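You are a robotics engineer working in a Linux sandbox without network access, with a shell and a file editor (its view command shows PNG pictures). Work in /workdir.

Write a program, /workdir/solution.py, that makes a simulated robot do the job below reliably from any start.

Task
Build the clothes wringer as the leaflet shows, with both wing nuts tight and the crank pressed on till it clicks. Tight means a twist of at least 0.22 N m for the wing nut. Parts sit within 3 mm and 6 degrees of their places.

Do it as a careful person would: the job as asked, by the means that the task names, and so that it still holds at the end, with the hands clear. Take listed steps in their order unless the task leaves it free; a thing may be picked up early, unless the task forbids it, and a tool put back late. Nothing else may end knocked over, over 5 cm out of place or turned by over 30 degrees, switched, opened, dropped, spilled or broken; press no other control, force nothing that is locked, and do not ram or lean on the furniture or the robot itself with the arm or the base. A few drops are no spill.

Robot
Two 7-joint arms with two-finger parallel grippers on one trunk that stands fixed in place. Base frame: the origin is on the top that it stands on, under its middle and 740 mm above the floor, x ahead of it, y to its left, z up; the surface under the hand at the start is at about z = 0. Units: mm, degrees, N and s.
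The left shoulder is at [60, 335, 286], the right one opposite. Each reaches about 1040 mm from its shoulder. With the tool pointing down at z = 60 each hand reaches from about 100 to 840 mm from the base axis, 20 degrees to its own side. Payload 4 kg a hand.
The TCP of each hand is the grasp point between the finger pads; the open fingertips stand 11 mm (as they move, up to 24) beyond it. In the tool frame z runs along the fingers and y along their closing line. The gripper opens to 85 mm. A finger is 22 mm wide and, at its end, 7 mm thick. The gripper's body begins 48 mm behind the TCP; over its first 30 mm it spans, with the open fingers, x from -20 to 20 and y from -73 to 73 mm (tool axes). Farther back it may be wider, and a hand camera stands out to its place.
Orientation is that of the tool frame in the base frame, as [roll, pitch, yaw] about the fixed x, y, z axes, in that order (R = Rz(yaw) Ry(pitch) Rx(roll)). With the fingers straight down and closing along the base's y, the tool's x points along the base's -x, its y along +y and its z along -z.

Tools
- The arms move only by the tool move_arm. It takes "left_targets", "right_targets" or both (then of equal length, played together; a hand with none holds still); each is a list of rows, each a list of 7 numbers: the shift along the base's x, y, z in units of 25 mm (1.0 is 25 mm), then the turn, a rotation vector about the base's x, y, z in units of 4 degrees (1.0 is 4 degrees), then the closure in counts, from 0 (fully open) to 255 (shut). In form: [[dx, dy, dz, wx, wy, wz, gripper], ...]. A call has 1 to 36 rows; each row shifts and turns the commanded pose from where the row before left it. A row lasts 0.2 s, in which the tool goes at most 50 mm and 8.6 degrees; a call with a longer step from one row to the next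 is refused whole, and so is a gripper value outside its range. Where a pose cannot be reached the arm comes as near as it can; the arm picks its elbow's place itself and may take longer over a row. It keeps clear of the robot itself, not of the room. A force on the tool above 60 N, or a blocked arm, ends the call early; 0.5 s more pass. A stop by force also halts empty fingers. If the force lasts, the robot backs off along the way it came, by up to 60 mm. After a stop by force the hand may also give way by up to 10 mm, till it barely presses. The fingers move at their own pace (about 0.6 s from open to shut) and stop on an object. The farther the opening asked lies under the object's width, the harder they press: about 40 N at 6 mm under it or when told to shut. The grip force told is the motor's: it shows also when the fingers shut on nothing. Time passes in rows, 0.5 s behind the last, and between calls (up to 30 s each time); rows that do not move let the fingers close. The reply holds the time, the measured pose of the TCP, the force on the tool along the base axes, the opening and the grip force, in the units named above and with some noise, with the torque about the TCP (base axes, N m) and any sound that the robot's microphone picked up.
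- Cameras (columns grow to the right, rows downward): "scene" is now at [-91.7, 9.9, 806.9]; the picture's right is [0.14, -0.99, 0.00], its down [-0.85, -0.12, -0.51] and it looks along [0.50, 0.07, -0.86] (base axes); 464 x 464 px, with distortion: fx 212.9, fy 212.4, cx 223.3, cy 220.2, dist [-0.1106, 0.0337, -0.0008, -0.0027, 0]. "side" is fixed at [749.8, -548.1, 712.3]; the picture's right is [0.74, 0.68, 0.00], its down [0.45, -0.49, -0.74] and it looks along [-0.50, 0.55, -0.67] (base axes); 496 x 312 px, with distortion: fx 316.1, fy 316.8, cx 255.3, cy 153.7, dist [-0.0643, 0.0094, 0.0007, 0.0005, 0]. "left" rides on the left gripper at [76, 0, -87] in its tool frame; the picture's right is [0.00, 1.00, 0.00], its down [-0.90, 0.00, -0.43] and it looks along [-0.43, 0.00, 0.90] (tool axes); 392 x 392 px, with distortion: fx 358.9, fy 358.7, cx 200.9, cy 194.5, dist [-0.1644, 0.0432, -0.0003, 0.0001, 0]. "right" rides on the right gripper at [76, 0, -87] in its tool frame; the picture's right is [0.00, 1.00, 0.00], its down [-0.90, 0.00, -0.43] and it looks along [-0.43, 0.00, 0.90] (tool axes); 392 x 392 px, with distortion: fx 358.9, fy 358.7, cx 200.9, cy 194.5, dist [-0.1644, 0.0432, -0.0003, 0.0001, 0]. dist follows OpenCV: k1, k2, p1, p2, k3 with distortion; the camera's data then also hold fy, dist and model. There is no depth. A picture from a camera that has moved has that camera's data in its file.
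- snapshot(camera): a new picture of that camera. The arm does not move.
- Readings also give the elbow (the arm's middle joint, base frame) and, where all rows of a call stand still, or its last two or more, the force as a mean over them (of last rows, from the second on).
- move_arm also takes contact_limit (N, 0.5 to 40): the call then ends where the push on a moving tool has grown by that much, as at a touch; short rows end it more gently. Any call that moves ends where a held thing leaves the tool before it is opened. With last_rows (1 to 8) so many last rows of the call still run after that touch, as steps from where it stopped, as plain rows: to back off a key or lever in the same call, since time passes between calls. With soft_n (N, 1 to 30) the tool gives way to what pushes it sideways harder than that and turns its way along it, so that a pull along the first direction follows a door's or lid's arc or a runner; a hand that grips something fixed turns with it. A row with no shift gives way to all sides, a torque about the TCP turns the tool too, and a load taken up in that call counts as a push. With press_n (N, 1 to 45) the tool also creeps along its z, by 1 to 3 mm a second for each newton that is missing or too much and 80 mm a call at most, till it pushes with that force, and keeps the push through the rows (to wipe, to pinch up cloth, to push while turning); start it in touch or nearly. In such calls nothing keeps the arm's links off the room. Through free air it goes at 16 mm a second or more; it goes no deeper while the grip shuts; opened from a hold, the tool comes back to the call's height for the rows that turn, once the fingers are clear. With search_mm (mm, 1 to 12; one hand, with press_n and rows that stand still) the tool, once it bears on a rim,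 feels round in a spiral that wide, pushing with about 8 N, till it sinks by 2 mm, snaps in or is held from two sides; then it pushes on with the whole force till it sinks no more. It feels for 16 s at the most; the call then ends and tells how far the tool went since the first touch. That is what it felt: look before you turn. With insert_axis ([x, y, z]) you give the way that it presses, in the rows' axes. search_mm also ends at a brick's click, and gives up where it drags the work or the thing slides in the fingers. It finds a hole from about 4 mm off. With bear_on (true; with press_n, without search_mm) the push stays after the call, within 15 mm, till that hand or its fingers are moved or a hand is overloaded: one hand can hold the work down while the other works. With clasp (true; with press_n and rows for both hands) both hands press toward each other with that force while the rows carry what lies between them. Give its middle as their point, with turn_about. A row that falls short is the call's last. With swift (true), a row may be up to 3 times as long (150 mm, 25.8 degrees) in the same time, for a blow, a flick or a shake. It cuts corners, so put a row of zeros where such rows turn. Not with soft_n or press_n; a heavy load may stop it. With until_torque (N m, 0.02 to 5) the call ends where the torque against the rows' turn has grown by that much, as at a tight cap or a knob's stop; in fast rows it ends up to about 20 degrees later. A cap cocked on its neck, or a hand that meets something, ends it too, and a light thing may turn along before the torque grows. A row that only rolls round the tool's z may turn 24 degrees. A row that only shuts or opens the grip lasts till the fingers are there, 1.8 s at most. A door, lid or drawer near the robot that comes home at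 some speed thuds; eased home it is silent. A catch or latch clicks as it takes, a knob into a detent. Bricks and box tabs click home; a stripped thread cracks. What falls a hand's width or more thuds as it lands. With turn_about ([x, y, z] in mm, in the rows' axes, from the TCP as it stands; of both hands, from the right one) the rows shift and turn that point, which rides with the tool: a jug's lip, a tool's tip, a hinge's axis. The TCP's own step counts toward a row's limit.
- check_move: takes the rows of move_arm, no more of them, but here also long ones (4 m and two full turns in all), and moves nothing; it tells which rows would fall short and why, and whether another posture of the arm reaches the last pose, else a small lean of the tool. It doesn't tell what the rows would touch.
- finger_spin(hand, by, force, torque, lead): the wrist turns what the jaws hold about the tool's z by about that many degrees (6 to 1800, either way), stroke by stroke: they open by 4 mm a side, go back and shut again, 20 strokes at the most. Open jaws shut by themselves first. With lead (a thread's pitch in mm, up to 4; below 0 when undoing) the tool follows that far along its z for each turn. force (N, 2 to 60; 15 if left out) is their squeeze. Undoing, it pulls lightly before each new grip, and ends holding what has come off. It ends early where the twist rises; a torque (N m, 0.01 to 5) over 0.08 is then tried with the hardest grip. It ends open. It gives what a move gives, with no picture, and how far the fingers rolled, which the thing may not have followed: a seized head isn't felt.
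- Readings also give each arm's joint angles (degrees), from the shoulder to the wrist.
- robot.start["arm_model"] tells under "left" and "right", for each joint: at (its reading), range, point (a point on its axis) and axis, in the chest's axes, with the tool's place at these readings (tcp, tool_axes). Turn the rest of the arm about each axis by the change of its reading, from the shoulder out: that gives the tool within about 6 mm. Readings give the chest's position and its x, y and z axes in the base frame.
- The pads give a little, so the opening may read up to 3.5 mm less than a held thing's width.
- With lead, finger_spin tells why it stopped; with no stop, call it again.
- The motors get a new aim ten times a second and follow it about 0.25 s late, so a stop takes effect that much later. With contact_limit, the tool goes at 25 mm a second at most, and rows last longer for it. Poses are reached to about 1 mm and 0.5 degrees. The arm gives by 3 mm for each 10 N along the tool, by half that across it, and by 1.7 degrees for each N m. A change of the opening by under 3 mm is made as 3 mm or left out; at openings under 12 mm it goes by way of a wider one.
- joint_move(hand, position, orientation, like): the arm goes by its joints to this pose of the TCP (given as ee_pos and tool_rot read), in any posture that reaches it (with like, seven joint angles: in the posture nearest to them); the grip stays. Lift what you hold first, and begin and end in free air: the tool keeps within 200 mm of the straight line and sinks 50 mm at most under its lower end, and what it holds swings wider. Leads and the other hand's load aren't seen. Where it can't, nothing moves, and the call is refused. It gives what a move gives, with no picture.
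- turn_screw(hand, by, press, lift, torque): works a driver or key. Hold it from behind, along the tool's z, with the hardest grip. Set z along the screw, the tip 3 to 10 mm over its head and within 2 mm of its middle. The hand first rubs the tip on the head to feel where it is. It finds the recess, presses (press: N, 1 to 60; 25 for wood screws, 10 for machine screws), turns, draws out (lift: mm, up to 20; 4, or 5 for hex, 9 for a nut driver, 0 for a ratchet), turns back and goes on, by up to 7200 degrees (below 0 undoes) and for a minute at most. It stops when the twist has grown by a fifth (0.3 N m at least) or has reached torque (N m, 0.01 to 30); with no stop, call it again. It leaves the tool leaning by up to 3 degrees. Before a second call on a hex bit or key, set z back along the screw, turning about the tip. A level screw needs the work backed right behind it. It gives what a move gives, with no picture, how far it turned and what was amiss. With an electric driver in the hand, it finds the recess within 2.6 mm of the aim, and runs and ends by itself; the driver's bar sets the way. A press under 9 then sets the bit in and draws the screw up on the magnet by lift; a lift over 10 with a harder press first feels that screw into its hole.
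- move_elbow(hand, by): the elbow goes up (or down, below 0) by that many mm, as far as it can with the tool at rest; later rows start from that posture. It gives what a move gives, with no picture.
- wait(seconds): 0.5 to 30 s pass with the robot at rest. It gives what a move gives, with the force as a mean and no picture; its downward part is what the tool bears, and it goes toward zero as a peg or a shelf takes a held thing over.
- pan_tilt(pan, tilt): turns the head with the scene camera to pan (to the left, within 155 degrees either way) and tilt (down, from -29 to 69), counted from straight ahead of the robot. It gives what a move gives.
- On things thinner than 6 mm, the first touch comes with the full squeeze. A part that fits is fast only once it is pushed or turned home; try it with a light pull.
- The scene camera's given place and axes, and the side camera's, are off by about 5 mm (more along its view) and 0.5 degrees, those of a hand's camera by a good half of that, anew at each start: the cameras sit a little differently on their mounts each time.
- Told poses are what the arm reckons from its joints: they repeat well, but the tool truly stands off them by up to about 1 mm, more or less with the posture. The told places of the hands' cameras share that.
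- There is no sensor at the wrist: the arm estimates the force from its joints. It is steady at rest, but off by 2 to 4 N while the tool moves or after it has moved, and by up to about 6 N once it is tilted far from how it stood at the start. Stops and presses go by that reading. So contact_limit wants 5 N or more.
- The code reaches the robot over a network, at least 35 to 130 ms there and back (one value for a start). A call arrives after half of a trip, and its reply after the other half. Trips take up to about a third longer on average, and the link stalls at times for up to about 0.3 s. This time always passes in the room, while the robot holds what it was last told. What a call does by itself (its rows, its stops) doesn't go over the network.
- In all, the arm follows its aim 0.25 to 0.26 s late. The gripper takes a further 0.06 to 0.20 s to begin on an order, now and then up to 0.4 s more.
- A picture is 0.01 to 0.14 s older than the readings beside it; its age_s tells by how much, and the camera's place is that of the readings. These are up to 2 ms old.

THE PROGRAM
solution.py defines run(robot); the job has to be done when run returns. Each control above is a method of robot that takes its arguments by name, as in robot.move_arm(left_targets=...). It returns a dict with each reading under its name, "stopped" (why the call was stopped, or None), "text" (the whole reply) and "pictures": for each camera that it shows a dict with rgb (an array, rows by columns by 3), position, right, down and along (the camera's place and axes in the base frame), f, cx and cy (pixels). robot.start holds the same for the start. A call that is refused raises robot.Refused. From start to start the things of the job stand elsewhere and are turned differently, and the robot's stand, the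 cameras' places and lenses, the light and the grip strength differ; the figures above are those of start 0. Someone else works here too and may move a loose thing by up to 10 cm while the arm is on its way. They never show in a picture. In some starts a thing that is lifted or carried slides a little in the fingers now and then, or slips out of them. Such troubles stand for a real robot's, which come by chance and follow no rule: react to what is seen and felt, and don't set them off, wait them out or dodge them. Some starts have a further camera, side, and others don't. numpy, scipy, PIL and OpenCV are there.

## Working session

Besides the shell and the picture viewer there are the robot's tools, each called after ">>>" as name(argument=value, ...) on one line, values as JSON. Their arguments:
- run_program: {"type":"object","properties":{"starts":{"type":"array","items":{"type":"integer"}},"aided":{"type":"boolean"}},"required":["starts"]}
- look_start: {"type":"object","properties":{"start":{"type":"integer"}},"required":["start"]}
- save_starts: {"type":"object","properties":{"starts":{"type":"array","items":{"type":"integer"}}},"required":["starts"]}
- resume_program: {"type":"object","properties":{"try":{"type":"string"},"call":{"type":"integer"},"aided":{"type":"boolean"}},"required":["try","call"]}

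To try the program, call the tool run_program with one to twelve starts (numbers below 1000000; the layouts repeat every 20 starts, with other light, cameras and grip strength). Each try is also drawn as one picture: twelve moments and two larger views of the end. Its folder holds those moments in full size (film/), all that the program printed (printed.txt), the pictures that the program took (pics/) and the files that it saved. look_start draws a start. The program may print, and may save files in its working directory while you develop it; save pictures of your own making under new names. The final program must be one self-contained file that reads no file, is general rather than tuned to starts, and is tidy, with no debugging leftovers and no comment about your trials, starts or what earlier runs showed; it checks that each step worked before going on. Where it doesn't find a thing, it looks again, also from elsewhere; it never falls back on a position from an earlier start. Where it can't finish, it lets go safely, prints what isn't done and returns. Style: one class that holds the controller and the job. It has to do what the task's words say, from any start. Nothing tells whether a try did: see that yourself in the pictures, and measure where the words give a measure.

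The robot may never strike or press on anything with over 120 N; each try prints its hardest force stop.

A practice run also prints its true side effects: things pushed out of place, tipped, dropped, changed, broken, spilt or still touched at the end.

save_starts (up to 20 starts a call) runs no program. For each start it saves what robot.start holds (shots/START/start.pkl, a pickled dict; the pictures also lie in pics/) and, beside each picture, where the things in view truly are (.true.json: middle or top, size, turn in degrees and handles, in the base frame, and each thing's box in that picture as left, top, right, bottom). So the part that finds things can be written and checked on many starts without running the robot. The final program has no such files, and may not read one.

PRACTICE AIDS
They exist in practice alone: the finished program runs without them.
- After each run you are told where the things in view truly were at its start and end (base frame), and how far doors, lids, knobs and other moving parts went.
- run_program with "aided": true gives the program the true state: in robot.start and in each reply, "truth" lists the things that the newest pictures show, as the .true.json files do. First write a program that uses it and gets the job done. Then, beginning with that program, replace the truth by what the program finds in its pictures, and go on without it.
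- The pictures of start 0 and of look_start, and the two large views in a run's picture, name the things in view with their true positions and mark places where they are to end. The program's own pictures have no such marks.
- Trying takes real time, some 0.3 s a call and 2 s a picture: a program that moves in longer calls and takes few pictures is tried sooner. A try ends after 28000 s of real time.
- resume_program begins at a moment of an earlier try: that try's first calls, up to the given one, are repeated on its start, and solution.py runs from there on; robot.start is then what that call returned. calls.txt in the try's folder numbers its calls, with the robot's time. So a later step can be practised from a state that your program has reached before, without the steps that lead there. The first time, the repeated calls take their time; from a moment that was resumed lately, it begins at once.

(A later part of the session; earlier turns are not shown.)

```bash
cd /workdir && md5sum solution.py && cat > dev/e046.txt <<'EOF'
502: 393 76 -78; 393 77 26 102; 413 -16 56 -78; 373 170 132 102; 374 170 56 102; 413 -16 132 -78; 389 94 73 12; 392 78 112 -168; 393 78 154 102; 392 77 174 102; 430 -13 193 -175; 355 166 193 27; 359 236 49 -177
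504: 343 -82 -96; 345 -81 26 84; 333 -175 56 84; 333 -175 132 84; 354 12 56 -96; 354 13 132 -96; 345 -64 73 -7; 343 -82 112 -7; 344 -80 154 84; 344 -82 174 84; 336 15 193 20; 350 -178 193 87; 362 80 49 174
505: 349 118 -92; 349 118 26 88; 352 212 56 -92; 345 22 132 88; 345 23 56 -92; 352 212 132 -92; 349 99 73 178; 349 117 113 -2; 348 116 155 -92; 349 117 174 -92; 363 22 193 -55; 334 213 193 -147; 342 -46 49 178
506: 326 52 -86; 326 50 26 94; 319 146 56 -86; 319 146 132 -86; 333 -44 56 -86; 333 -44 132 -86; 327 33 73 -176; 327 51 112 4; 326 51 155 -86; 327 51 174 94; 351 -42 193 -71; 301 145 193 -156; 337 -112 49 8
508: 331 -4 -82; 332 -5 26 98; 343 -99 56 98; 318 89 132 -82; 318 89 56 98; 343 -99 132 98; 334 -23 73 -173; 332 -5 113 8; 330 -6 155 98; 330 -3 174 98; 300 87 193 -55; 362 -96 193 -68; 351 -167 49 -173
509: 319 -60 -80; 320 -61 26 99; 302 34 56 -80; 303 34 132 100; 334 -153 56 100; 335 -154 132 -80; 321 -77 73 -171; 319 -59 112 10; 320 -61 154 100; 320 -60 174 100; 352 -151 193 -100; 285 31 193 119; 347 -219 49 9
510: 323 -7 -90; 323 -6 26 91; 322 87 56 90; 322 87 132 -90; 323 -103 56 90; 323 -103 132 -90; 323 -27 73 -180; 322 -9 112 0; 324 -8 154 90; 322 -6 174 90; 341 -102 193 -79; 304 88 193 177; 323 -172 49 1
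511: 336 -50 -90; 336 -50 26 90; 338 -145 56 90; 338 -145 132 90; 336 46 56 -90; 336 45 133 -90; 336 -32 73 0; 336 -51 112 0; 337 -50 155 90; 336 -51 174 90; 318 45 193 -5; 355 -145 193 -80; 336 113 50 166
513: 397 105 -100; 397 105 26 -100; 380 12 56 -100; 380 11 132 -100; 380 12 56 -100; 412 198 132 80; 393 87 73 170; 397 105 112 -10; 397 104 155 -99; 397 106 174 80; 398 8 193 -76; 395 202 193 30; 368 -56 49 -8
515: 389 1 95; 390 2 26 94; 397 -93 56 95; 397 -93 132 -85; 382 96 56 -85; 382 97 133 95; 388 19 73 4; 388 2 112 5; 390 2 155 95; 390 1 174 94; 363 95 193 12; 414 -92 193 95; 377 163 50 165
517: 368 -40 -85; 368 -39 26 95; 377 -134 56 95; 360 55 133 -85; 360 55 56 -85; 377 -134 132 95; 366 -22 73 4; 367 -40 112 5; 368 -39 155 95; 367 -40 174 95; 341 53 193 -5; 394 -133 193 -83; 354 122 50 171
527: 371 28 -85; 372 28 26 95; 380 -67 56 95; 362 123 132 -85; 362 122 56 -85; 380 -66 132 -85; 369 45 73 5; 370 30 112 5; 371 28 154 95; 372 27 174 95; 397 -65 193 -75; 344 120 193 34; 356 190 49 -175
EOF
python3 dev/judge.py dev/e046.txt
ls runs/046_start510/pics/*.png | sed 's/.*\///; s/_\(.\).*/\1/' | sort -n | tr '\n' ' '
```

```text
6c28d942e459cb60fdc26284d366dc51  solution.py
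502 worst troll 1.9 | crank [-0.  -0.3  0. ] croll [ 0.  -0.1  0. ] troll [ 1.8  0.3 -0.5] pan [ 0.6 -0.5  0. ] crank yaw -9
504 worst pan 2.1 | crank [-0.4 -0.3  0. ] croll [-0.2  0.   0. ] troll [-0.3 -0.  -0.5] pan [ 0.9 -1.9  0. ] crank yaw 1
505 worst spring 1.9 | crank [ 0.6 -0.7  0. ] croll [0.6 1.  0. ] troll [0.7 0.4 0.5] pan [-0.3  0.3  0. ] crank yaw 0
506 worst pan 1.7 | crank [ 0.8 -1.1  0. ] croll [ 0.7 -0.4  0. ] troll [ 0.7  0.9 -0.5] pan [ 1.7 -0.1  0. ] crank yaw 4
508 worst crank 2.9 | crank [ 0.7 -2.8  0. ] croll [0.9 0.4 0. ] troll [0.8 0.9 0.5] pan [0.8 0.9 0. ] crank yaw -1
509 worst crank 2.4 | crank [-1.7  1.8  0. ] croll [-0.8 -0.5  0. ] troll [-0.9  0.5 -0.5] pan [1.2 1.2 0. ] crank yaw 0
510 worst troll 2.2 | crank [ 1.8 -0.5  0. ] croll [2.  0.2 0. ] troll [ 2.  -0.7 -0.5] pan [-1.   0.3  0. ] crank yaw 1
511 worst bear 1.2 | crank [-0.2 -0.5  1. ] croll [0.  0.2 0. ] troll [-1.   0.3 -0.5] pan [0.  0.3 0. ] crank yaw -14
513 worst spring 1.2 | crank [ 0.3 -0.7  0. ] croll [ 0.4 -0.5  0. ] troll [-0.1  0.3 -0.5] pan [-0.1  0.3  0. ] crank yaw 2
515 worst crank 1.9 | crank [-1.1 -1.1  1. ] croll [-0.3 -0.7  0. ] troll [ 0.7  0.6 -0.5] pan [ 0.6 -1.4  0. ] crank yaw -20
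517 worst crank 1.5 | crank [-0.6 -1.   1. ] croll [0.1 0.  0. ] troll [ 0.1  0.7 -0.5] pan [ 1.  -0.4  0. ] crank yaw -14
527 worst troll 2.5 | crank [-0.2 -0.3  0. ] croll [-0.6  0.1  0. ] troll [ 2.4  0.5 -0.5] pan [ 0.2 -1.4  0. ] crank yaw 0
000l 000r 000s 000s 010l 015l 024r 029r 034r 038r 043r 048r 058l 063l 068l 071l 073l 075l 086r 090r 094r 102r 107r 111r 116r 121r 125r 130r 134r 139r 143r 148r 152r 156r 161r 165r 170r 174r 185r 198r 202r 207r 215l 219l 228r 230r 232r 241l 243l 245l 251l 255l 258l 267l 271l 275l 280l 288l 290l 292l 301r 306r 312r 318r 322r 325r 334r 338r 342r 346r 350r 354r 360r 371r 373r 379r 388r 392r 396r 404l 408l 417r 422r 427r 433r 438r 443r 449r 453r 456r 464r 467r 473r 477r 481r 485r 489r 493r 505r 510r 515r 524r 529r 533r 541l 545l 554r 559r 564r 566r 568r 573r 583r 587r 591r 599l 603l 612r 614r 616r 624l 626l 628l 637l 641l 650r 654r 658r 666l 668l 674l 679l 681l 683l 689l 693l 701r 705r 709r 718l 723l 728l 736r 738r 743r 753r 757r 761r 769l 773l 781r 784r 789r 797l 802l 804l 813l 817l 825r 830r 834r 842l 847l 852l 855l 857l 859l 868l 872l 880r 884r 888r 897l 899l 904l 909l 911l 913l 922l 926l 934r 938r 942r 951l 956l 961l 969r 971r 973r 981l 989l 993l 1002r 1006r 1010r 1018l 1023l 1028l 1036r 1038r 1044r 1049r 1053r 1056r 1063r 1078l 1080l 1082l 1091r 1095r 1098r 1106r 1109r 1114r 1122r 1124r 1129r 1138r 1142r 1146r 1155l 1159l 1167r 1169r 1174r 1180l 1182l 1184l 1189l 1193l 1196l 1206l 1210l 1218l 1223l 1228l 1233l 1235l 1237l 1245r 1249r 1252r 1260r 1263r 1268r 1273r 1281r 1283r 1285r 1290r 1295r 1300r 1305r 1309r 1312r 1320r 1323r 1327r 1331r 1341r 1343r 1348r 1357r 1361r 1365r 1373l 1377l 1385r 1387r 1389r 1391r 1396r 1401r 1406r 1410r 1413r 1421r 1425r 1429r 1433r 1442r 1444r 1446r 1451r 1453r 1455r 1460r 1464r 1467r 1475r 1478r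 1486r 1490r 1494r 1499r 1501r 1504r 1510r 1514r 1517r 1525r 1528r 1536r 1540r 1545r 1552r 1556r 1560r 1568l 1572l 1579l 1583l 1591r 1596r 1600r 1609l 1613l 1617l 1619l 1621l 1626l 1634r 1638r 1641r 1649r 1652r 1656r 1660r 1664r 1668r 1676r 1678r 1680r 1682r 1765r 1768r 1773r 1778r 1782r 1785r 1792r 1802r 1804r 1806r 1814l 1818l 1821l 1828l 1831l 1839l 1841l 1843l 1848l 1927r 1929r 1934r 1940r 1944r 1947r 1955r 1959r 1963r 1981r 1983r 1985r 2008r 2013r 2015r 2021r 2025r 2029r 2037l 2041l 2049r 2052r 2054r 2073r 2078r 2080r 2089r 2093r 2097r 2105l 2109l 2117r 2119r 2121r 2127r 2131r 2135r 2143l 2147l 2155r 2157r 2159r 2179r 2185r 2187r 2196r 2200r 2204r 2212l 2216l 2224r 2226r 2228r 2237r 2241r 2245r 2253l 2257l 2265r 2267r 2269r 2278r 2282r 2286r 2294l 2298l 2306r 2309r 2311r 2330r 2335r 2340r 
```

```bash
cd /workdir; md5sum solution.py src_046/final.py; ls runs | tail -14; ls runs/046_start513; ls runs/046_start513/film | tail -20; cat runs/046_start510/printed.txt
```

```text
6c28d942e459cb60fdc26284d366dc51  solution.py
6c28d942e459cb60fdc26284d366dc51  src_046/final.py
045_start503
045_start521
046_start502
046_start504
046_start505
046_start506
046_start508
046_start509
046_start510
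046_start511
046_start513
046_start515
046_start517
046_start527
calls.txt
film
film.png
pics
printed.txt
solution.py
00_0s.png
01_50s.png
02_113s.png
03_203s.png
04_292s.png
05_454s.png
06_650s.png
07_958s.png
08_1130s.png
09_1392s.png
10_1629s.png
11_1977s.png
drip pan: it does not go in
solution.py:464: RuntimeWarning: invalid value encountered in arccos
  bend = np.degrees(np.arccos((np.cos(pitch) * out + np.sin(pitch) * Z) @ pose[:3, 2]))
bearing block: it does not sit in its place
bearing block: it does not sit in its place
bearing block: no hand can get at it
bearing block: it is not where it seemed to be
bearing block: it is not where it seemed to be
bearing block: no hand can get at it
bearing block: it is not where it seemed to be
bearing block: it is not where it seemed to be
bearing block: it is not where it seemed to be
bearing block: it is no longer where it was
bearing block: it does not sit in its place
pressure block: it does not sit in its place
top bar: it does not sit in its place
top bar: the frame is not to be seen
crank: it is not on the roller
crank: it is not on the roller
crank: it is not on the roller
crank: it is not on the roller
crank: it is not on the roller
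crank: it is not on the roller
The wringer is built.
```

```bash
cd /workdir; wc -l src/*
```

```text
    88 src/0_dev.py
   116 src/1_geo.py
   367 src/2_parts.py
   388 src/3_vis.py
   844 src/4_ctl.py
    91 src/exp1.py
    28 src/exp10.py
    12 src/exp11.py
    21 src/exp12.py
    19 src/exp2.py
   109 src/exp3.py
    16 src/exp4.py
    34 src/exp5.py
     6 src/exp6.py
    23 src/exp7.py
    22 src/exp8.py
    16 src/exp9.py
  2200 total
```

View /workdir/runs/046_start513/film.png

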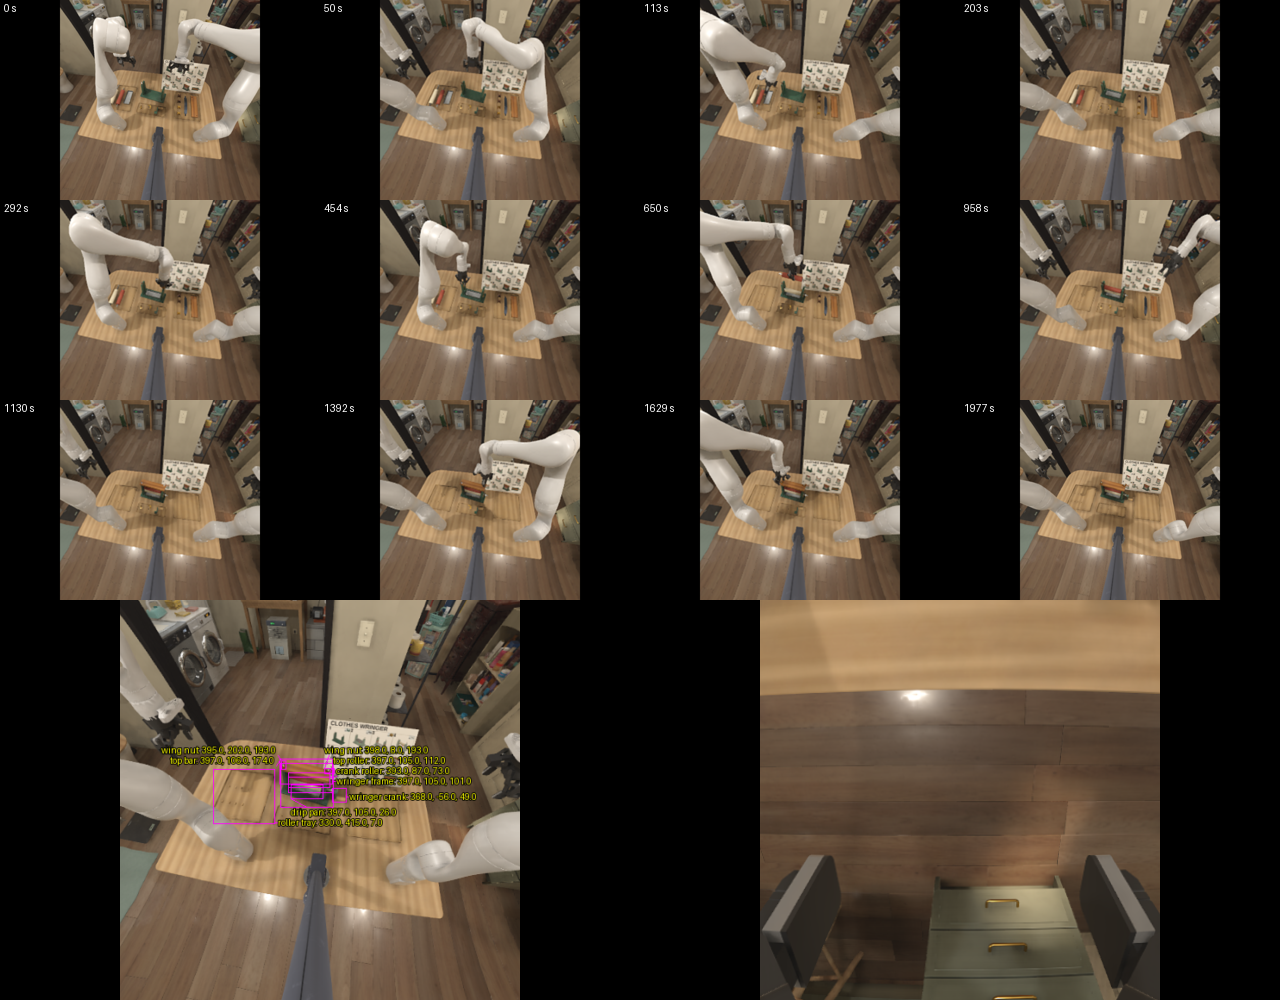

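View /workdir/runs/046_start510/film.png

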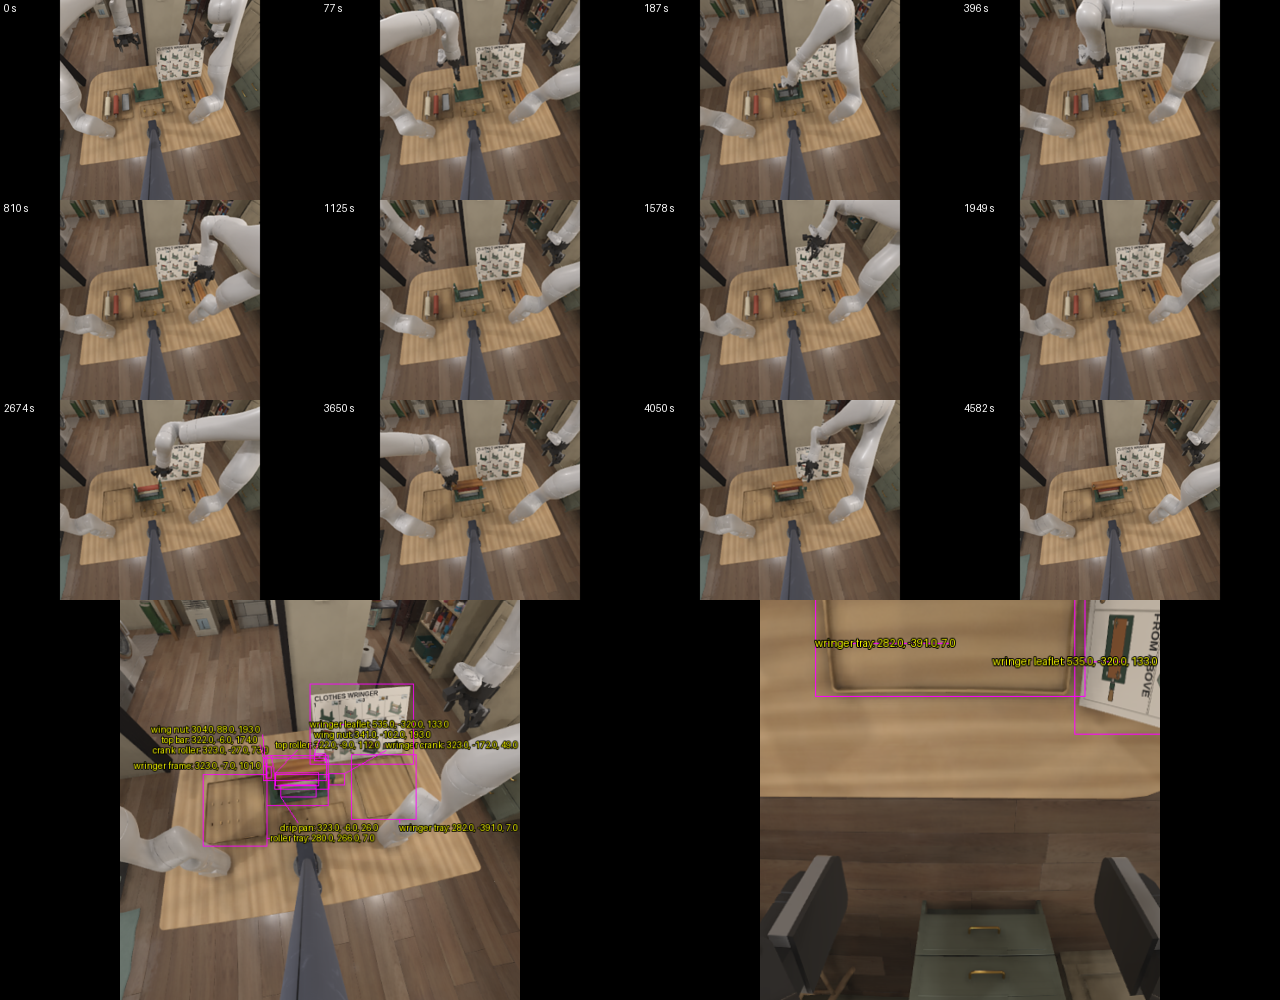

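```bash
cd /workdir; cat src/4_ctl.py | sed -n 1,430p
```

```text
# ---------------------------------------------------------------- the controller and the job

SURE, LIKELY, FINE = 1.0, 0.55, (5, 4, 3, 2, 2)
SURVEY = [("left", 400), ("left", 200), ("right", -400), ("right", -200), ("right", 0)]
SURVEY_SHIFTS = [(330, 0), (250, 60), (430, -60), (330, 120), (500, 0)]


def require(condition, trouble):
    if not condition:
        raise RuntimeError(trouble)


def cheapest(options, cost, surcharge, limit=np.inf):
    """The least total under the limit and its option; the surcharge is worked out only where it can matter."""
    best = limit, None
    for price, option in sorted(((cost(option), option) for option in options), key=lambda entry: entry[0]):
        if price < best[0]:
            best = min(best, (price + surcharge(option), option), key=lambda entry: entry[0])
    return best


class Wringer:
    """One hand works at a time, by its own camera, while the other waits at the side."""

    def __init__(self, robot):
        self.robot = robot
        self.state = robot.start
        self.hand = "right"
        self.aim = self.tool()
        self.closure = dict.fromkeys(SIDE, 0)
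        self.told = {hand: inv(self.tool(hand)) @ camera_of(robot.start["pictures"][hand]) for hand in SIDE}
        self.mount = dict(self.told)
        self.table, self.latest, self.frames, self.berths = {}, {}, {}, {}
        self.fixtures = list(ROBOT)
        self.todo = list(STEPS)
        self.built, self.loose, self.shunned, self.blanks, self.laid = [], [], [], [], []
        self.load = None
        self.clicked = False
        self.attempt = 0

    # ------------------------------------------------------------ moving

    def reading(self, name):
        return self.state[f"{self.hand}_{name}"]

    def tool(self, hand=None):
        hand = hand or self.hand
        pose = shift(*self.state[hand + "_ee_pos"])
        pose[:3, :3] = Rotation.from_euler("xyz", self.state[hand + "_tool_rot"], degrees=True).as_matrix()
        return pose

    def follow(self, poses, **options):
        """Runs the tool through the poses; False where something stopped it."""
        for begin in range(0, len(poses), 36):
            way = [self.aim] + poses[begin:begin + 36]
            rows = [[*((b - a)[:3, 3] / 25), *(six_of(b @ inv(a))[3:] / 4), self.closure[self.hand]]
                    for a, b in zip(way, way[1:])]
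            self.state = self.robot.move_arm(**{self.hand + "_targets": np.array(rows).tolist()}, **options)
            miss = six_of(inv(way[-1]) @ self.tool())
            tracking = not self.state["stopped"] and norm(miss) < 2
            self.aim = way[-1] @ nudge(miss * (0.3 if tracking else 1))
            self.clicked |= any(sound in self.state["text"].partition("heard")[2] for sound in ("snap", "click"))
            require(not self.load or self.gripping(), "it slipped out of the fingers")
            if self.state["stopped"]:
                return False
        return True

    def route(self, goal, step):
        """Poses on the straight way, turning the way round that the last joint allows."""
        hand, start = self.hand, self.aim
        guess = easy_yaw(hand, start) - SIDE[hand] * self.reading("joint angles")[6]
        first = guess + wrap(yaw_of(start) - guess)
        last = easy_yaw(hand, goal) + wrap(yaw_of(goal) - easy_yaw(hand, goal))
        if norm(six_of(inv(start) @ goal)[3:]) < 45 and norm((goal - start)[:2, 3]) < 100:
            last = first + wrap(last - first)
        a, b = np.r_[start[:3, 3], first, lean_of(start)], np.r_[goal[:3, 3], last, lean_of(goal)]
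        count = int(np.ceil(max(norm((b - a)[:3]) / step, (abs(last - first) + norm((b - a)[4:])) / 8, 1)))
        return [tool_at(v[:3], v[3], v[4:]) for v in np.linspace(a, b, count + 1)[1:]]

    def move(self, goal, step=25.0, **options):
        return self.follow(self.route(goal, step) + [goal], **options)

    def drag(self, goals):
        """Takes the tool through the goals against a resistance, aiming ahead by as much as the arm gives."""
        aim, ahead = self.aim, np.zeros(3)
        for goal in goals:
            self.aim, aim = aim, shift(*ahead) @ goal
            self.move(aim, 3)
            ahead = np.clip(ahead + (goal - self.tool())[:3, 3], -7, 7)

    def rise(self, z=TRAVEL, step=25.0):
        if self.aim[2, 3] < z - 3:
            self.move(shift(z=z - self.aim[2, 3]) @ self.aim, step)

    def raise_elbow(self):
        """Brings the elbow up, and undoes any half turn that the shoulder's joints have taken against each other."""
        hand = self.hand
        self.state = self.robot.move_elbow(hand=hand, by=300)
        joints = self.reading("joint angles")
        if abs(joints[0]) > 110 or abs(joints[2]) > 70:
            swing = -SIDE[hand] * heading(wrist_from_shoulder(hand, self.aim))
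            roll = -SIDE[hand] * wrap(yaw_of(self.aim) - easy_yaw(hand, self.aim))
            with suppress(self.robot.Refused):
                self.state = self.robot.joint_move(hand=hand, position=self.reading("ee_pos"),
                                                   orientation=self.reading("tool_rot"),
                                                   like=[swing, 10, 0, 90, 0, 80, roll])
        self.aim = self.tool()

    def aloft(self, goal):
        """A pose above the goal and above everything, with as much of the goal's lean as the arm manages there."""
        point = [*goal[:2, 3], max(TRAVEL, goal[2, 3])]
        poses = [tool_at(point, yaw_of(goal), share * lean_of(goal)) for share in (1, 0.75, 0.5, 0.25)]
        return min(poses, key=lambda pose: max(strain(self.hand, pose), 0.9))

    def travel(self, goal):
        """Up, across above everything, and down to the goal; straight there where that is short and clear.
        A held part stays low as far as the way is clear."""
        def clear(pose):
            return self.room(pose, self.reading("opening")) > 18 and strain(self.hand, pose) < 0.9

        straight = self.route(goal, 25)
        if self.load and self.aim[2, 3] < 150:
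            self.follow(list(takewhile(clear, self.route(shift(z=self.aim[2, 3] - goal[2, 3]) @ goal, 20))))
        elif (not self.load and len(straight) < 10 and 90 < min(self.aim[2, 3], goal[2, 3]) < 285
              and all(map(clear, straight))):
            if self.move(goal) and norm(six_of(inv(goal) @ self.aim)) < 5:
                return
        above = self.aloft(goal)
        for tolerance in (5, 5, 30):
            self.rise(above[2, 3])
            self.move(above, 25 if self.load else 35)
            self.raise_elbow()
            if norm(six_of(inv(above) @ self.aim)) < tolerance:
                self.move(goal, **({"contact_limit": 20} if self.room(goal, self.reading("opening")) < 30 else {}))
                break
        require(norm(six_of(inv(goal) @ self.aim)) < 5, "the arm did not get there")

    def grip(self, opening):
        self.closure[self.hand] = int(np.clip(round(255 * (1 - opening / 85)), 0, 255))
        self.follow([self.aim] * 3)

    def gripping(self):
        return self.reading("grip_force") > 8

    def park(self):
        self.travel(tool_at([300, 520 * SIDE[self.hand], 360], 90 * SIDE[self.hand]))

    def switch(self):
        self.hand = OTHER[self.hand]
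        self.aim = self.tool()

    def use(self, hand):
        if hand != self.hand:
            self.park()
            self.switch()

    # ------------------------------------------------------------ looking

    def look(self):
        picture = self.robot.snapshot(camera=self.hand)["pictures"][self.hand]
        if self.hand not in self.table:
            self.table[self.hand] = commonest_tint(picture["rgb"])
        tool = camera_of(picture) @ inv(self.told[self.hand])
        self.latest[self.hand] = make_view(picture, tool, self.mount[self.hand], self.reading("opening"),
                                           self.table[self.hand])
        return self.latest[self.hand]

    def observe(self, part, pose):
        """Three pictures of a part at about this pose: from above and aslant from two sides."""
        middle, others = apply(pose, part.core.mean(0)), self.assembly() + self.fixtures
        points = apply(pose, part.point[::len(part.point) // 80])
        axes = (turn(Z, 25 * self.attempt) @ level(pose))[:3, :3]

        def cost(tool):
            return strain(self.hand, tool) + tool[2, 3] / 300 + norm(six_of(inv(self.aim) @ tool)[3:]) / 250

        def flaws(tool):
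            view = SimpleNamespace(**{**vars(self.latest[self.hand]), "camera": tool @ self.mount[self.hand],
                                      "blockers": [(finger_shape(85), tool)]})
            return 3 * (self.room(tool, 85) < 20) + 4 * (1 - in_sight(view, points, others).mean())

        views = []
        for slants in ([0 * X], [24 * X, -24 * X], [24 * Y, -24 * Y]):
            tools = [shift(*middle) @ turn(axes @ slant) @ overhead((160 + 1.5 * part.radius + extra) * Z, yaw)
                     for slant, extra, yaw in product(slants, (0, 70, 140), range(0, 360, 30))]
            self.travel(cheapest(tools, cost, flaws)[1])
            views.append(self.look())
        return views

    def survey(self, x, y):
        """Pictures of the whole table from above, by hand."""
        views = {hand: [] for hand in SIDE}
        for hand, side in sorted(SURVEY, key=lambda spot: spot[0] != self.hand):
            self.use(hand)
            self.travel(overhead([x, side + y * SIDE[hand], 440], 90 * SIDE[hand]))
            views[hand].append(self.look())
        return views

    def calibrate(self, frame):
        """Finds the camera's true place on the hand, and the frame's pose as this hand sees it, from three sides."""
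        views = []
        for yaw in 90 * SIDE[self.hand] * np.array([1, 2, 3]):
            self.travel(tool_at([*(frame[:2, 3] - 45 * turn(Z, yaw)[:2, 0]), 300], yaw))
            views.append(self.look())
        pads = make_shape(pad_solids(85.2))
        bare = [SimpleNamespace(**{**vars(view), "blockers": []}) for view in views]

        def unpack(numbers):
            return self.told[self.hand] @ nudge(numbers[3:]), about(frame, [*numbers[:2], 0, 0, 0, numbers[2]])

        def scene(numbers):
            mount, pose = unpack(numbers)
            return ([(view, view.tool @ mount, FRAME, pose, ()) for view in views]
                    + [(view, view.tool @ mount, pads, view.tool, ()) for view in bare])

        found = fit(scene, [6, 6, 3, 2, 2.5, 3.5, 0.2, 0.2, 0.2], reaches=(20, 16, 12, 8, 6, 4, 3, 2, 2))
        log('calibrate', found, [round(agreement(v, s, p, o), 2) for v, _, s, p, o in scene(found)], six_of(unpack(found)[1]))  #DEV
        require(min(agreement(view, FRAME, pose, others) for view, _, _, pose, others in scene(found)[:3]) > 0.35,
                "the frame is not where it seemed to be")
        self.mount[self.hand], self.frames[self.hand] = unpack(found)

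    def find_frame(self, views):
        """Finds the frame, or where it stands now."""
        if len(self.frames) == len(SIDE):
            frame = track_frame(views, self.frames[self.hand], self.built)
            require(frame is not None, "the frame is not to be seen")
            return self.note_frame(frame, 3)
        sightings = [sighting for view in views for sighting in search(view, "frame", self.fixtures, FLOORS[0])]
        require(sightings, "the frame is not to be seen")
        frame = level(max(sightings, key=lambda sighting: sighting.score).pose)
        frame[2, 3] = 0
        for hand in sorted(SIDE, key=lambda hand: hand != self.hand):
            self.use(hand)
            self.calibrate(frame)

    def note_frame(self, frame, least=1.8):
        """Enters the frame's pose for both hands, if it is clearly not where it was."""
        change = level(frame @ inv(self.frames[self.hand]))
        change[2, 3] = 0
        corners = apply(self.frames[self.hand], FRAME.corners)
        if norm(apply(change, corners) - corners).mean() > least:
            log('FRAME MOVED', six_of(inv(self.frames[self.hand]) @ frame))  #DEV
            self.frames = {hand: change @ pose for hand, pose in self.frames.items()}

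    def note_leaflet(self, views):
        self.fixtures = ROBOT + (find_leaflet(views) or self.fixtures[len(ROBOT):])

    def look_round(self):
        """Finds the frame and all the parts that are still to be fitted; each attempt looks from other places.
        Clear sightings count first, then what was seen before, then mere likenesses at any height."""
        views = self.survey(*SURVEY_SHIFTS[max(self.attempt - 1, 0) % len(SURVEY_SHIFTS)])
        everything = views["left"] + views["right"]
        self.note_leaflet(everything)
        self.find_frame(everything)
        for hand in SIDE:
            for view in views[hand]:
                view.camera = view.tool @ self.mount[hand]
        self.note_leaflet(everything)
        wanted, earlier, self.loose = [step.name for step in self.todo], self.loose, []

        def suspicion(thing):
            """It speaks against a sighting that it is on the frame or on another part, or has led nowhere before."""
            covering = any(old.name != thing.name
                           and norm((apply(old.pose, old.part.core) - thing.middle)[:, :2]).min() < 8
                           for old in self.loose)
            blanks = sum(name == thing.name and norm(middle - thing.middle) < 30 for name, middle in self.blanks)
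            return 0.2 * self.on_frame(thing.middle) + 0.3 * (covering + blanks)

        def sightings(floors, least):
            found = [thing for name, view, floor in product(set(wanted), everything, floors)
                     for thing in search(view, name, self.assembly() + self.fixtures, floor)
                     if thing.score > least and floor in self.floors_at(thing.middle)]
            return sorted(found, key=lambda thing: suspicion(thing) - thing.score)

        def admit(things):
            for new in things:
                if new.name in wanted and all(norm(new.middle - old.middle) > 18 and (
                        new.name != old.name or gap(new.part, new.pose, old.part, old.pose) > -4)
                        for old in self.loose):
                    wanted.remove(new.name)
                    self.loose.append(new)
                    self.berths.setdefault(new.name,
                                           shift(*new.pose[:2, 3], LEVELS[1]) @ turn(Z, heading(new.pose[:3, 0])))
                    log('found', new.name, new.pose[:3, 3], round(heading(new.pose[:3, 0])), new.pose[2, :3], round(getattr(new, 'score', 0), 2))  #DEV

        admit(thing for thing in sightings(FLOORS[:1], SURE) if not suspicion(thing))
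        log('unsure', wanted, [(t['name'], t['centre'], t['yaw'], t['tilt']) for t in self.robot.seen.values() if t['name'].replace('wringer ', '') in wanted])  #DEV
        admit(earlier)
        admit(sightings(FLOORS, LIKELY))
        for v in everything: overlay(v, [(t.part, t.pose) for t in self.loose], f'o{self.robot.n:03d}_survey{[id(e) for e in everything].index(id(v))}')  #DEV

    def on_frame(self, point, margin=0):
        return all(abs(apply(inv(self.frames[self.hand]), point)[:2]) < np.add((122, 55), margin))

    def floors_at(self, point):
        """The heights at which a loose part may lie there."""
        return FLOORS if self.on_frame(point, 25) else FLOORS[:2]

    def inspect(self, thing):
        """The loose part as near pictures show it; it takes the place of what was known of it."""
        self.use("left" if thing.middle[1] > 0 else "right")
        views = self.observe(thing.part, thing.pose)
        self.forget(thing)
        others = self.assembly() + self.fixtures
        found = locate(views, thing.name, others, self.floors_at(thing.middle), thing.middle)
        log('inspect', thing.name, *((found.pose[:3, 3], round(heading(found.pose[:3, 0])), found.pose[2, :3], found.odd, found.shown, truly(self, thing.name, found.pose)) if found else ['NONE', truly(self, thing.name, thing.pose)]))  #DEV
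        overlays(views, thing.name, (found or thing).pose, 'inspect', thing.middle)  #DEV
        return self.note(found) if found else self.doubt(thing, "it is not where it seemed to be")

    def doubt(self, thing, trouble):
        """Drops a sighting that has led nowhere; the next look round prefers others."""
        self.forget(thing)
        self.blanks.append((thing.name, thing.middle))
        raise RuntimeError(trouble)

    def note(self, thing):
        """Enters a loose part, in place of any of its kind that was thought to lie there."""
        self.loose = [thing] + [old for old in self.loose if old.name != thing.name
                                or norm(old.middle - thing.middle) > thing.part.radius]
        return thing

    def forget(self, thing):
        self.loose = [other for other in self.loose if other is not thing]

    def assembly(self):
        frame = self.frames.get(self.hand)
        return [] if frame is None else [(FRAME, frame)] + [(part, frame @ place) for part, place in self.built]

    # ------------------------------------------------------------ choosing a hand and a hold

    def room(self, tool, opening, skip=None):
        """How far the hand and its load would be from the things around them."""
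        things = self.assembly() + self.fixtures + [(t.part, t.pose) for t in self.loose if t is not skip]
        own = [(hand_shape(round(opening)), tool)] + ([(self.load.part, tool @ self.load.held)] if self.load else [])
        return min(gap(*mine, *thing) for mine, thing in product(own, things))

    def plan(self, things, holds, places, lifts, limit, steepest, hands=SIDE):
        """The easiest way to take one of the things to one of the places, which are (cost, pose in the frame)."""
        @cache
        def taking(i, h):
            tool, width = things[i].pose @ holds[h].tool, holds[h].width + 11
            return 3 * np.exp(-min(self.room(backed(tool, up), width, things[i]) + up / 20 for up in (0, 30, 70)) / 2)

        @cache
        def putting(p, h):
            for lift in lifts:
                room = self.room(self.frames[self.hand] @ shift(z=lift) @ places[p][1] @ holds[h].tool,
                                 holds[h].width + 3, things[0])
                if room > 3:
                    break
            return 3 * np.exp(-room / 2) + (lift - lifts[0]) / 60, lift

        def surcharge(option):
            _, _, h, i, p = option
            return taking(i, h) + putting(p, h)[0] + limit * (putting(p, h)[0] > 3.5)

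        options = []
        for hand, (h, hold), (i, thing) in product(hands, enumerate(holds), enumerate(things)):
            tool = thing.pose @ hold.tool
            cost = hold.cost + effort(hand, tool) + 0.05 * (hand != self.hand)
            if cost < limit and norm(lean_of(tool)) < steepest and taking(i, h) < 3:
                cost += 0.7 * sum(norm(six_of(inv(tool) @ failed)) < 15 for failed in self.shunned)
                options += [(cost + price + effort(hand, self.frames[hand] @ place @ hold.tool), hand, h, i, p)
                            for p, (price, place) in enumerate(places)]
        cost, option = cheapest(options, lambda option: option[0], surcharge, limit)
        if not option:
            log('plan', things[0].name, 'None', len(options))  #DEV
            return None
        _, hand, h, i, p = option
        log('plan', things[0].name, round(cost, 2), hand, round(taking(i, h), 2), putting(p, h), places[p][0], 'lean', lean_of(things[i].pose @ holds[h].tool), lean_of(self.frames[hand] @ places[p][1] @ holds[h].tool), 'w', holds[h].width, round(yaw_of(things[i].pose @ holds[h].tool)), round(yaw_of(self.frames[hand] @ places[p][1] @ holds[h].tool)))  #DEV
        return SimpleNamespace(cost=cost, hand=hand, hold=holds[h], thing=things[i], place=places[p][1],
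                               lift=putting(p, h)[1])

    def plan_step(self, step, things):
        return self.plan(things, step.holds, [(0, step.seat @ way) for way in step.turns], step.lifts, 3.3, 55)

    def plan_laying_out(self, thing):
        places = self.open_places(thing.name, thing)
        return (self.plan([thing], firm_holds(thing.name), places, [8], 8, 70)
                or self.plan([thing], rough_holds(thing), places, [8], 10, 70))

    def plan_passing(self, load):
        """How the other hand can take the part out of this one and put it down upright."""
        offers = [tool_at(MEETING, yaw, -SIDE[self.hand] * lean * X)
                  for yaw, lean in product(range(0, 360, 30), (45, 65, 85))]
        things = [make_thing(load.name, tool @ load.held) for tool in offers if strain(self.hand, tool) < 0.3]
        own = hand_shape(round(self.reading("opening")) + 14), inv(load.held)
        holds = [hold for hold in firm_holds(load.name) if gap(*own, hand_shape(hold.width + 14), hold.tool) > 12]
        places = [(cost, place) for cost, place in self.open_places(load.name) if place[2, 2] > 0.9]
        return self.plan(things, holds, places, [8], 8, 70, [OTHER[self.hand]])

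    def open_places(self, name, skip=None):
        """Where a part can be put down, as (cost, pose in the frame): a nut on the top bar, another small part
        where a large flat one lay, a large one where it or the top roller lay. Turns that were just used cost more,
        and so do crosswise ones in a narrow spot and places of the crank from which no hand could fit it."""
        part, frame, last = PARTS[name], self.frames[self.hand], STEPS[-1]
        fitting = [(hand, hold, min(effort(hand, frame @ last.seat @ way @ hold.tool) for way in last.turns))
                   for hand, hold in product(SIDE, last.holds)]

        def sequel(place):
            costs = (cost + effort(hand, frame @ place @ hold.tool) for hand, hold, cost in fitting)
            return min(4, *costs) if part is CRANK else 0

        def repeats(place):
            return sum(abs(np.diag(inv(old) @ place)[:3]).min() > 0.9 for old in self.laid[-2:])

        own, middle = ([(inv(frame) @ self.berths[other], 1)] for other in (name, "top roller"))
        flat = [(inv(frame) @ self.berths[other] @ shift(x), 0) for other in ("drip pan", "top bar") for x in (-30, 30)]
        spots = ([(shift(z=NUT_SEAT), 0)] if part is NUT else own + flat if part is CRANK
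                 else flat if part.radius < 60 else own + middle)
        places = [(cost + narrow * (yaw % 180 > 0), spot @ turn(Z, yaw) @ lie)
                  for (spot, narrow), yaw, (cost, lie) in product(spots, range(0, 360, 30), HANDLING[name][1])]
        return [(cost + sequel(place) + 1.5 * repeats(place), place) for cost, place in places
                if all(gap(part, frame @ place, t.part, t.pose) > 4 for t in self.loose if t is not skip)]

    def choose_crank_end(self):
        """Turns the frame's coordinates so that x points to the end at which the crank is easier to press on."""
        missing = {step.name for step in STEPS} - set(self.berths)
        require(not missing, "not to be seen: " + ", ".join(sorted(missing)))
        loose, costs = self.loose, []
        self.loose = [thing for thing in loose if thing.part is CRANK]
        self.built = [(step.part, step.seat) for step in STEPS[:-1]]
        ends = [self.frames, {hand: frame @ HALF_TURN for hand, frame in self.frames.items()}]
        for self.frames in ends:
            plan = self.plan_step(STEPS[-1], self.loose)
            costs.append(plan.cost if plan else np.inf)
        self.frames, self.loose, self.built = ends[np.argmin(costs)], loose, []
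```

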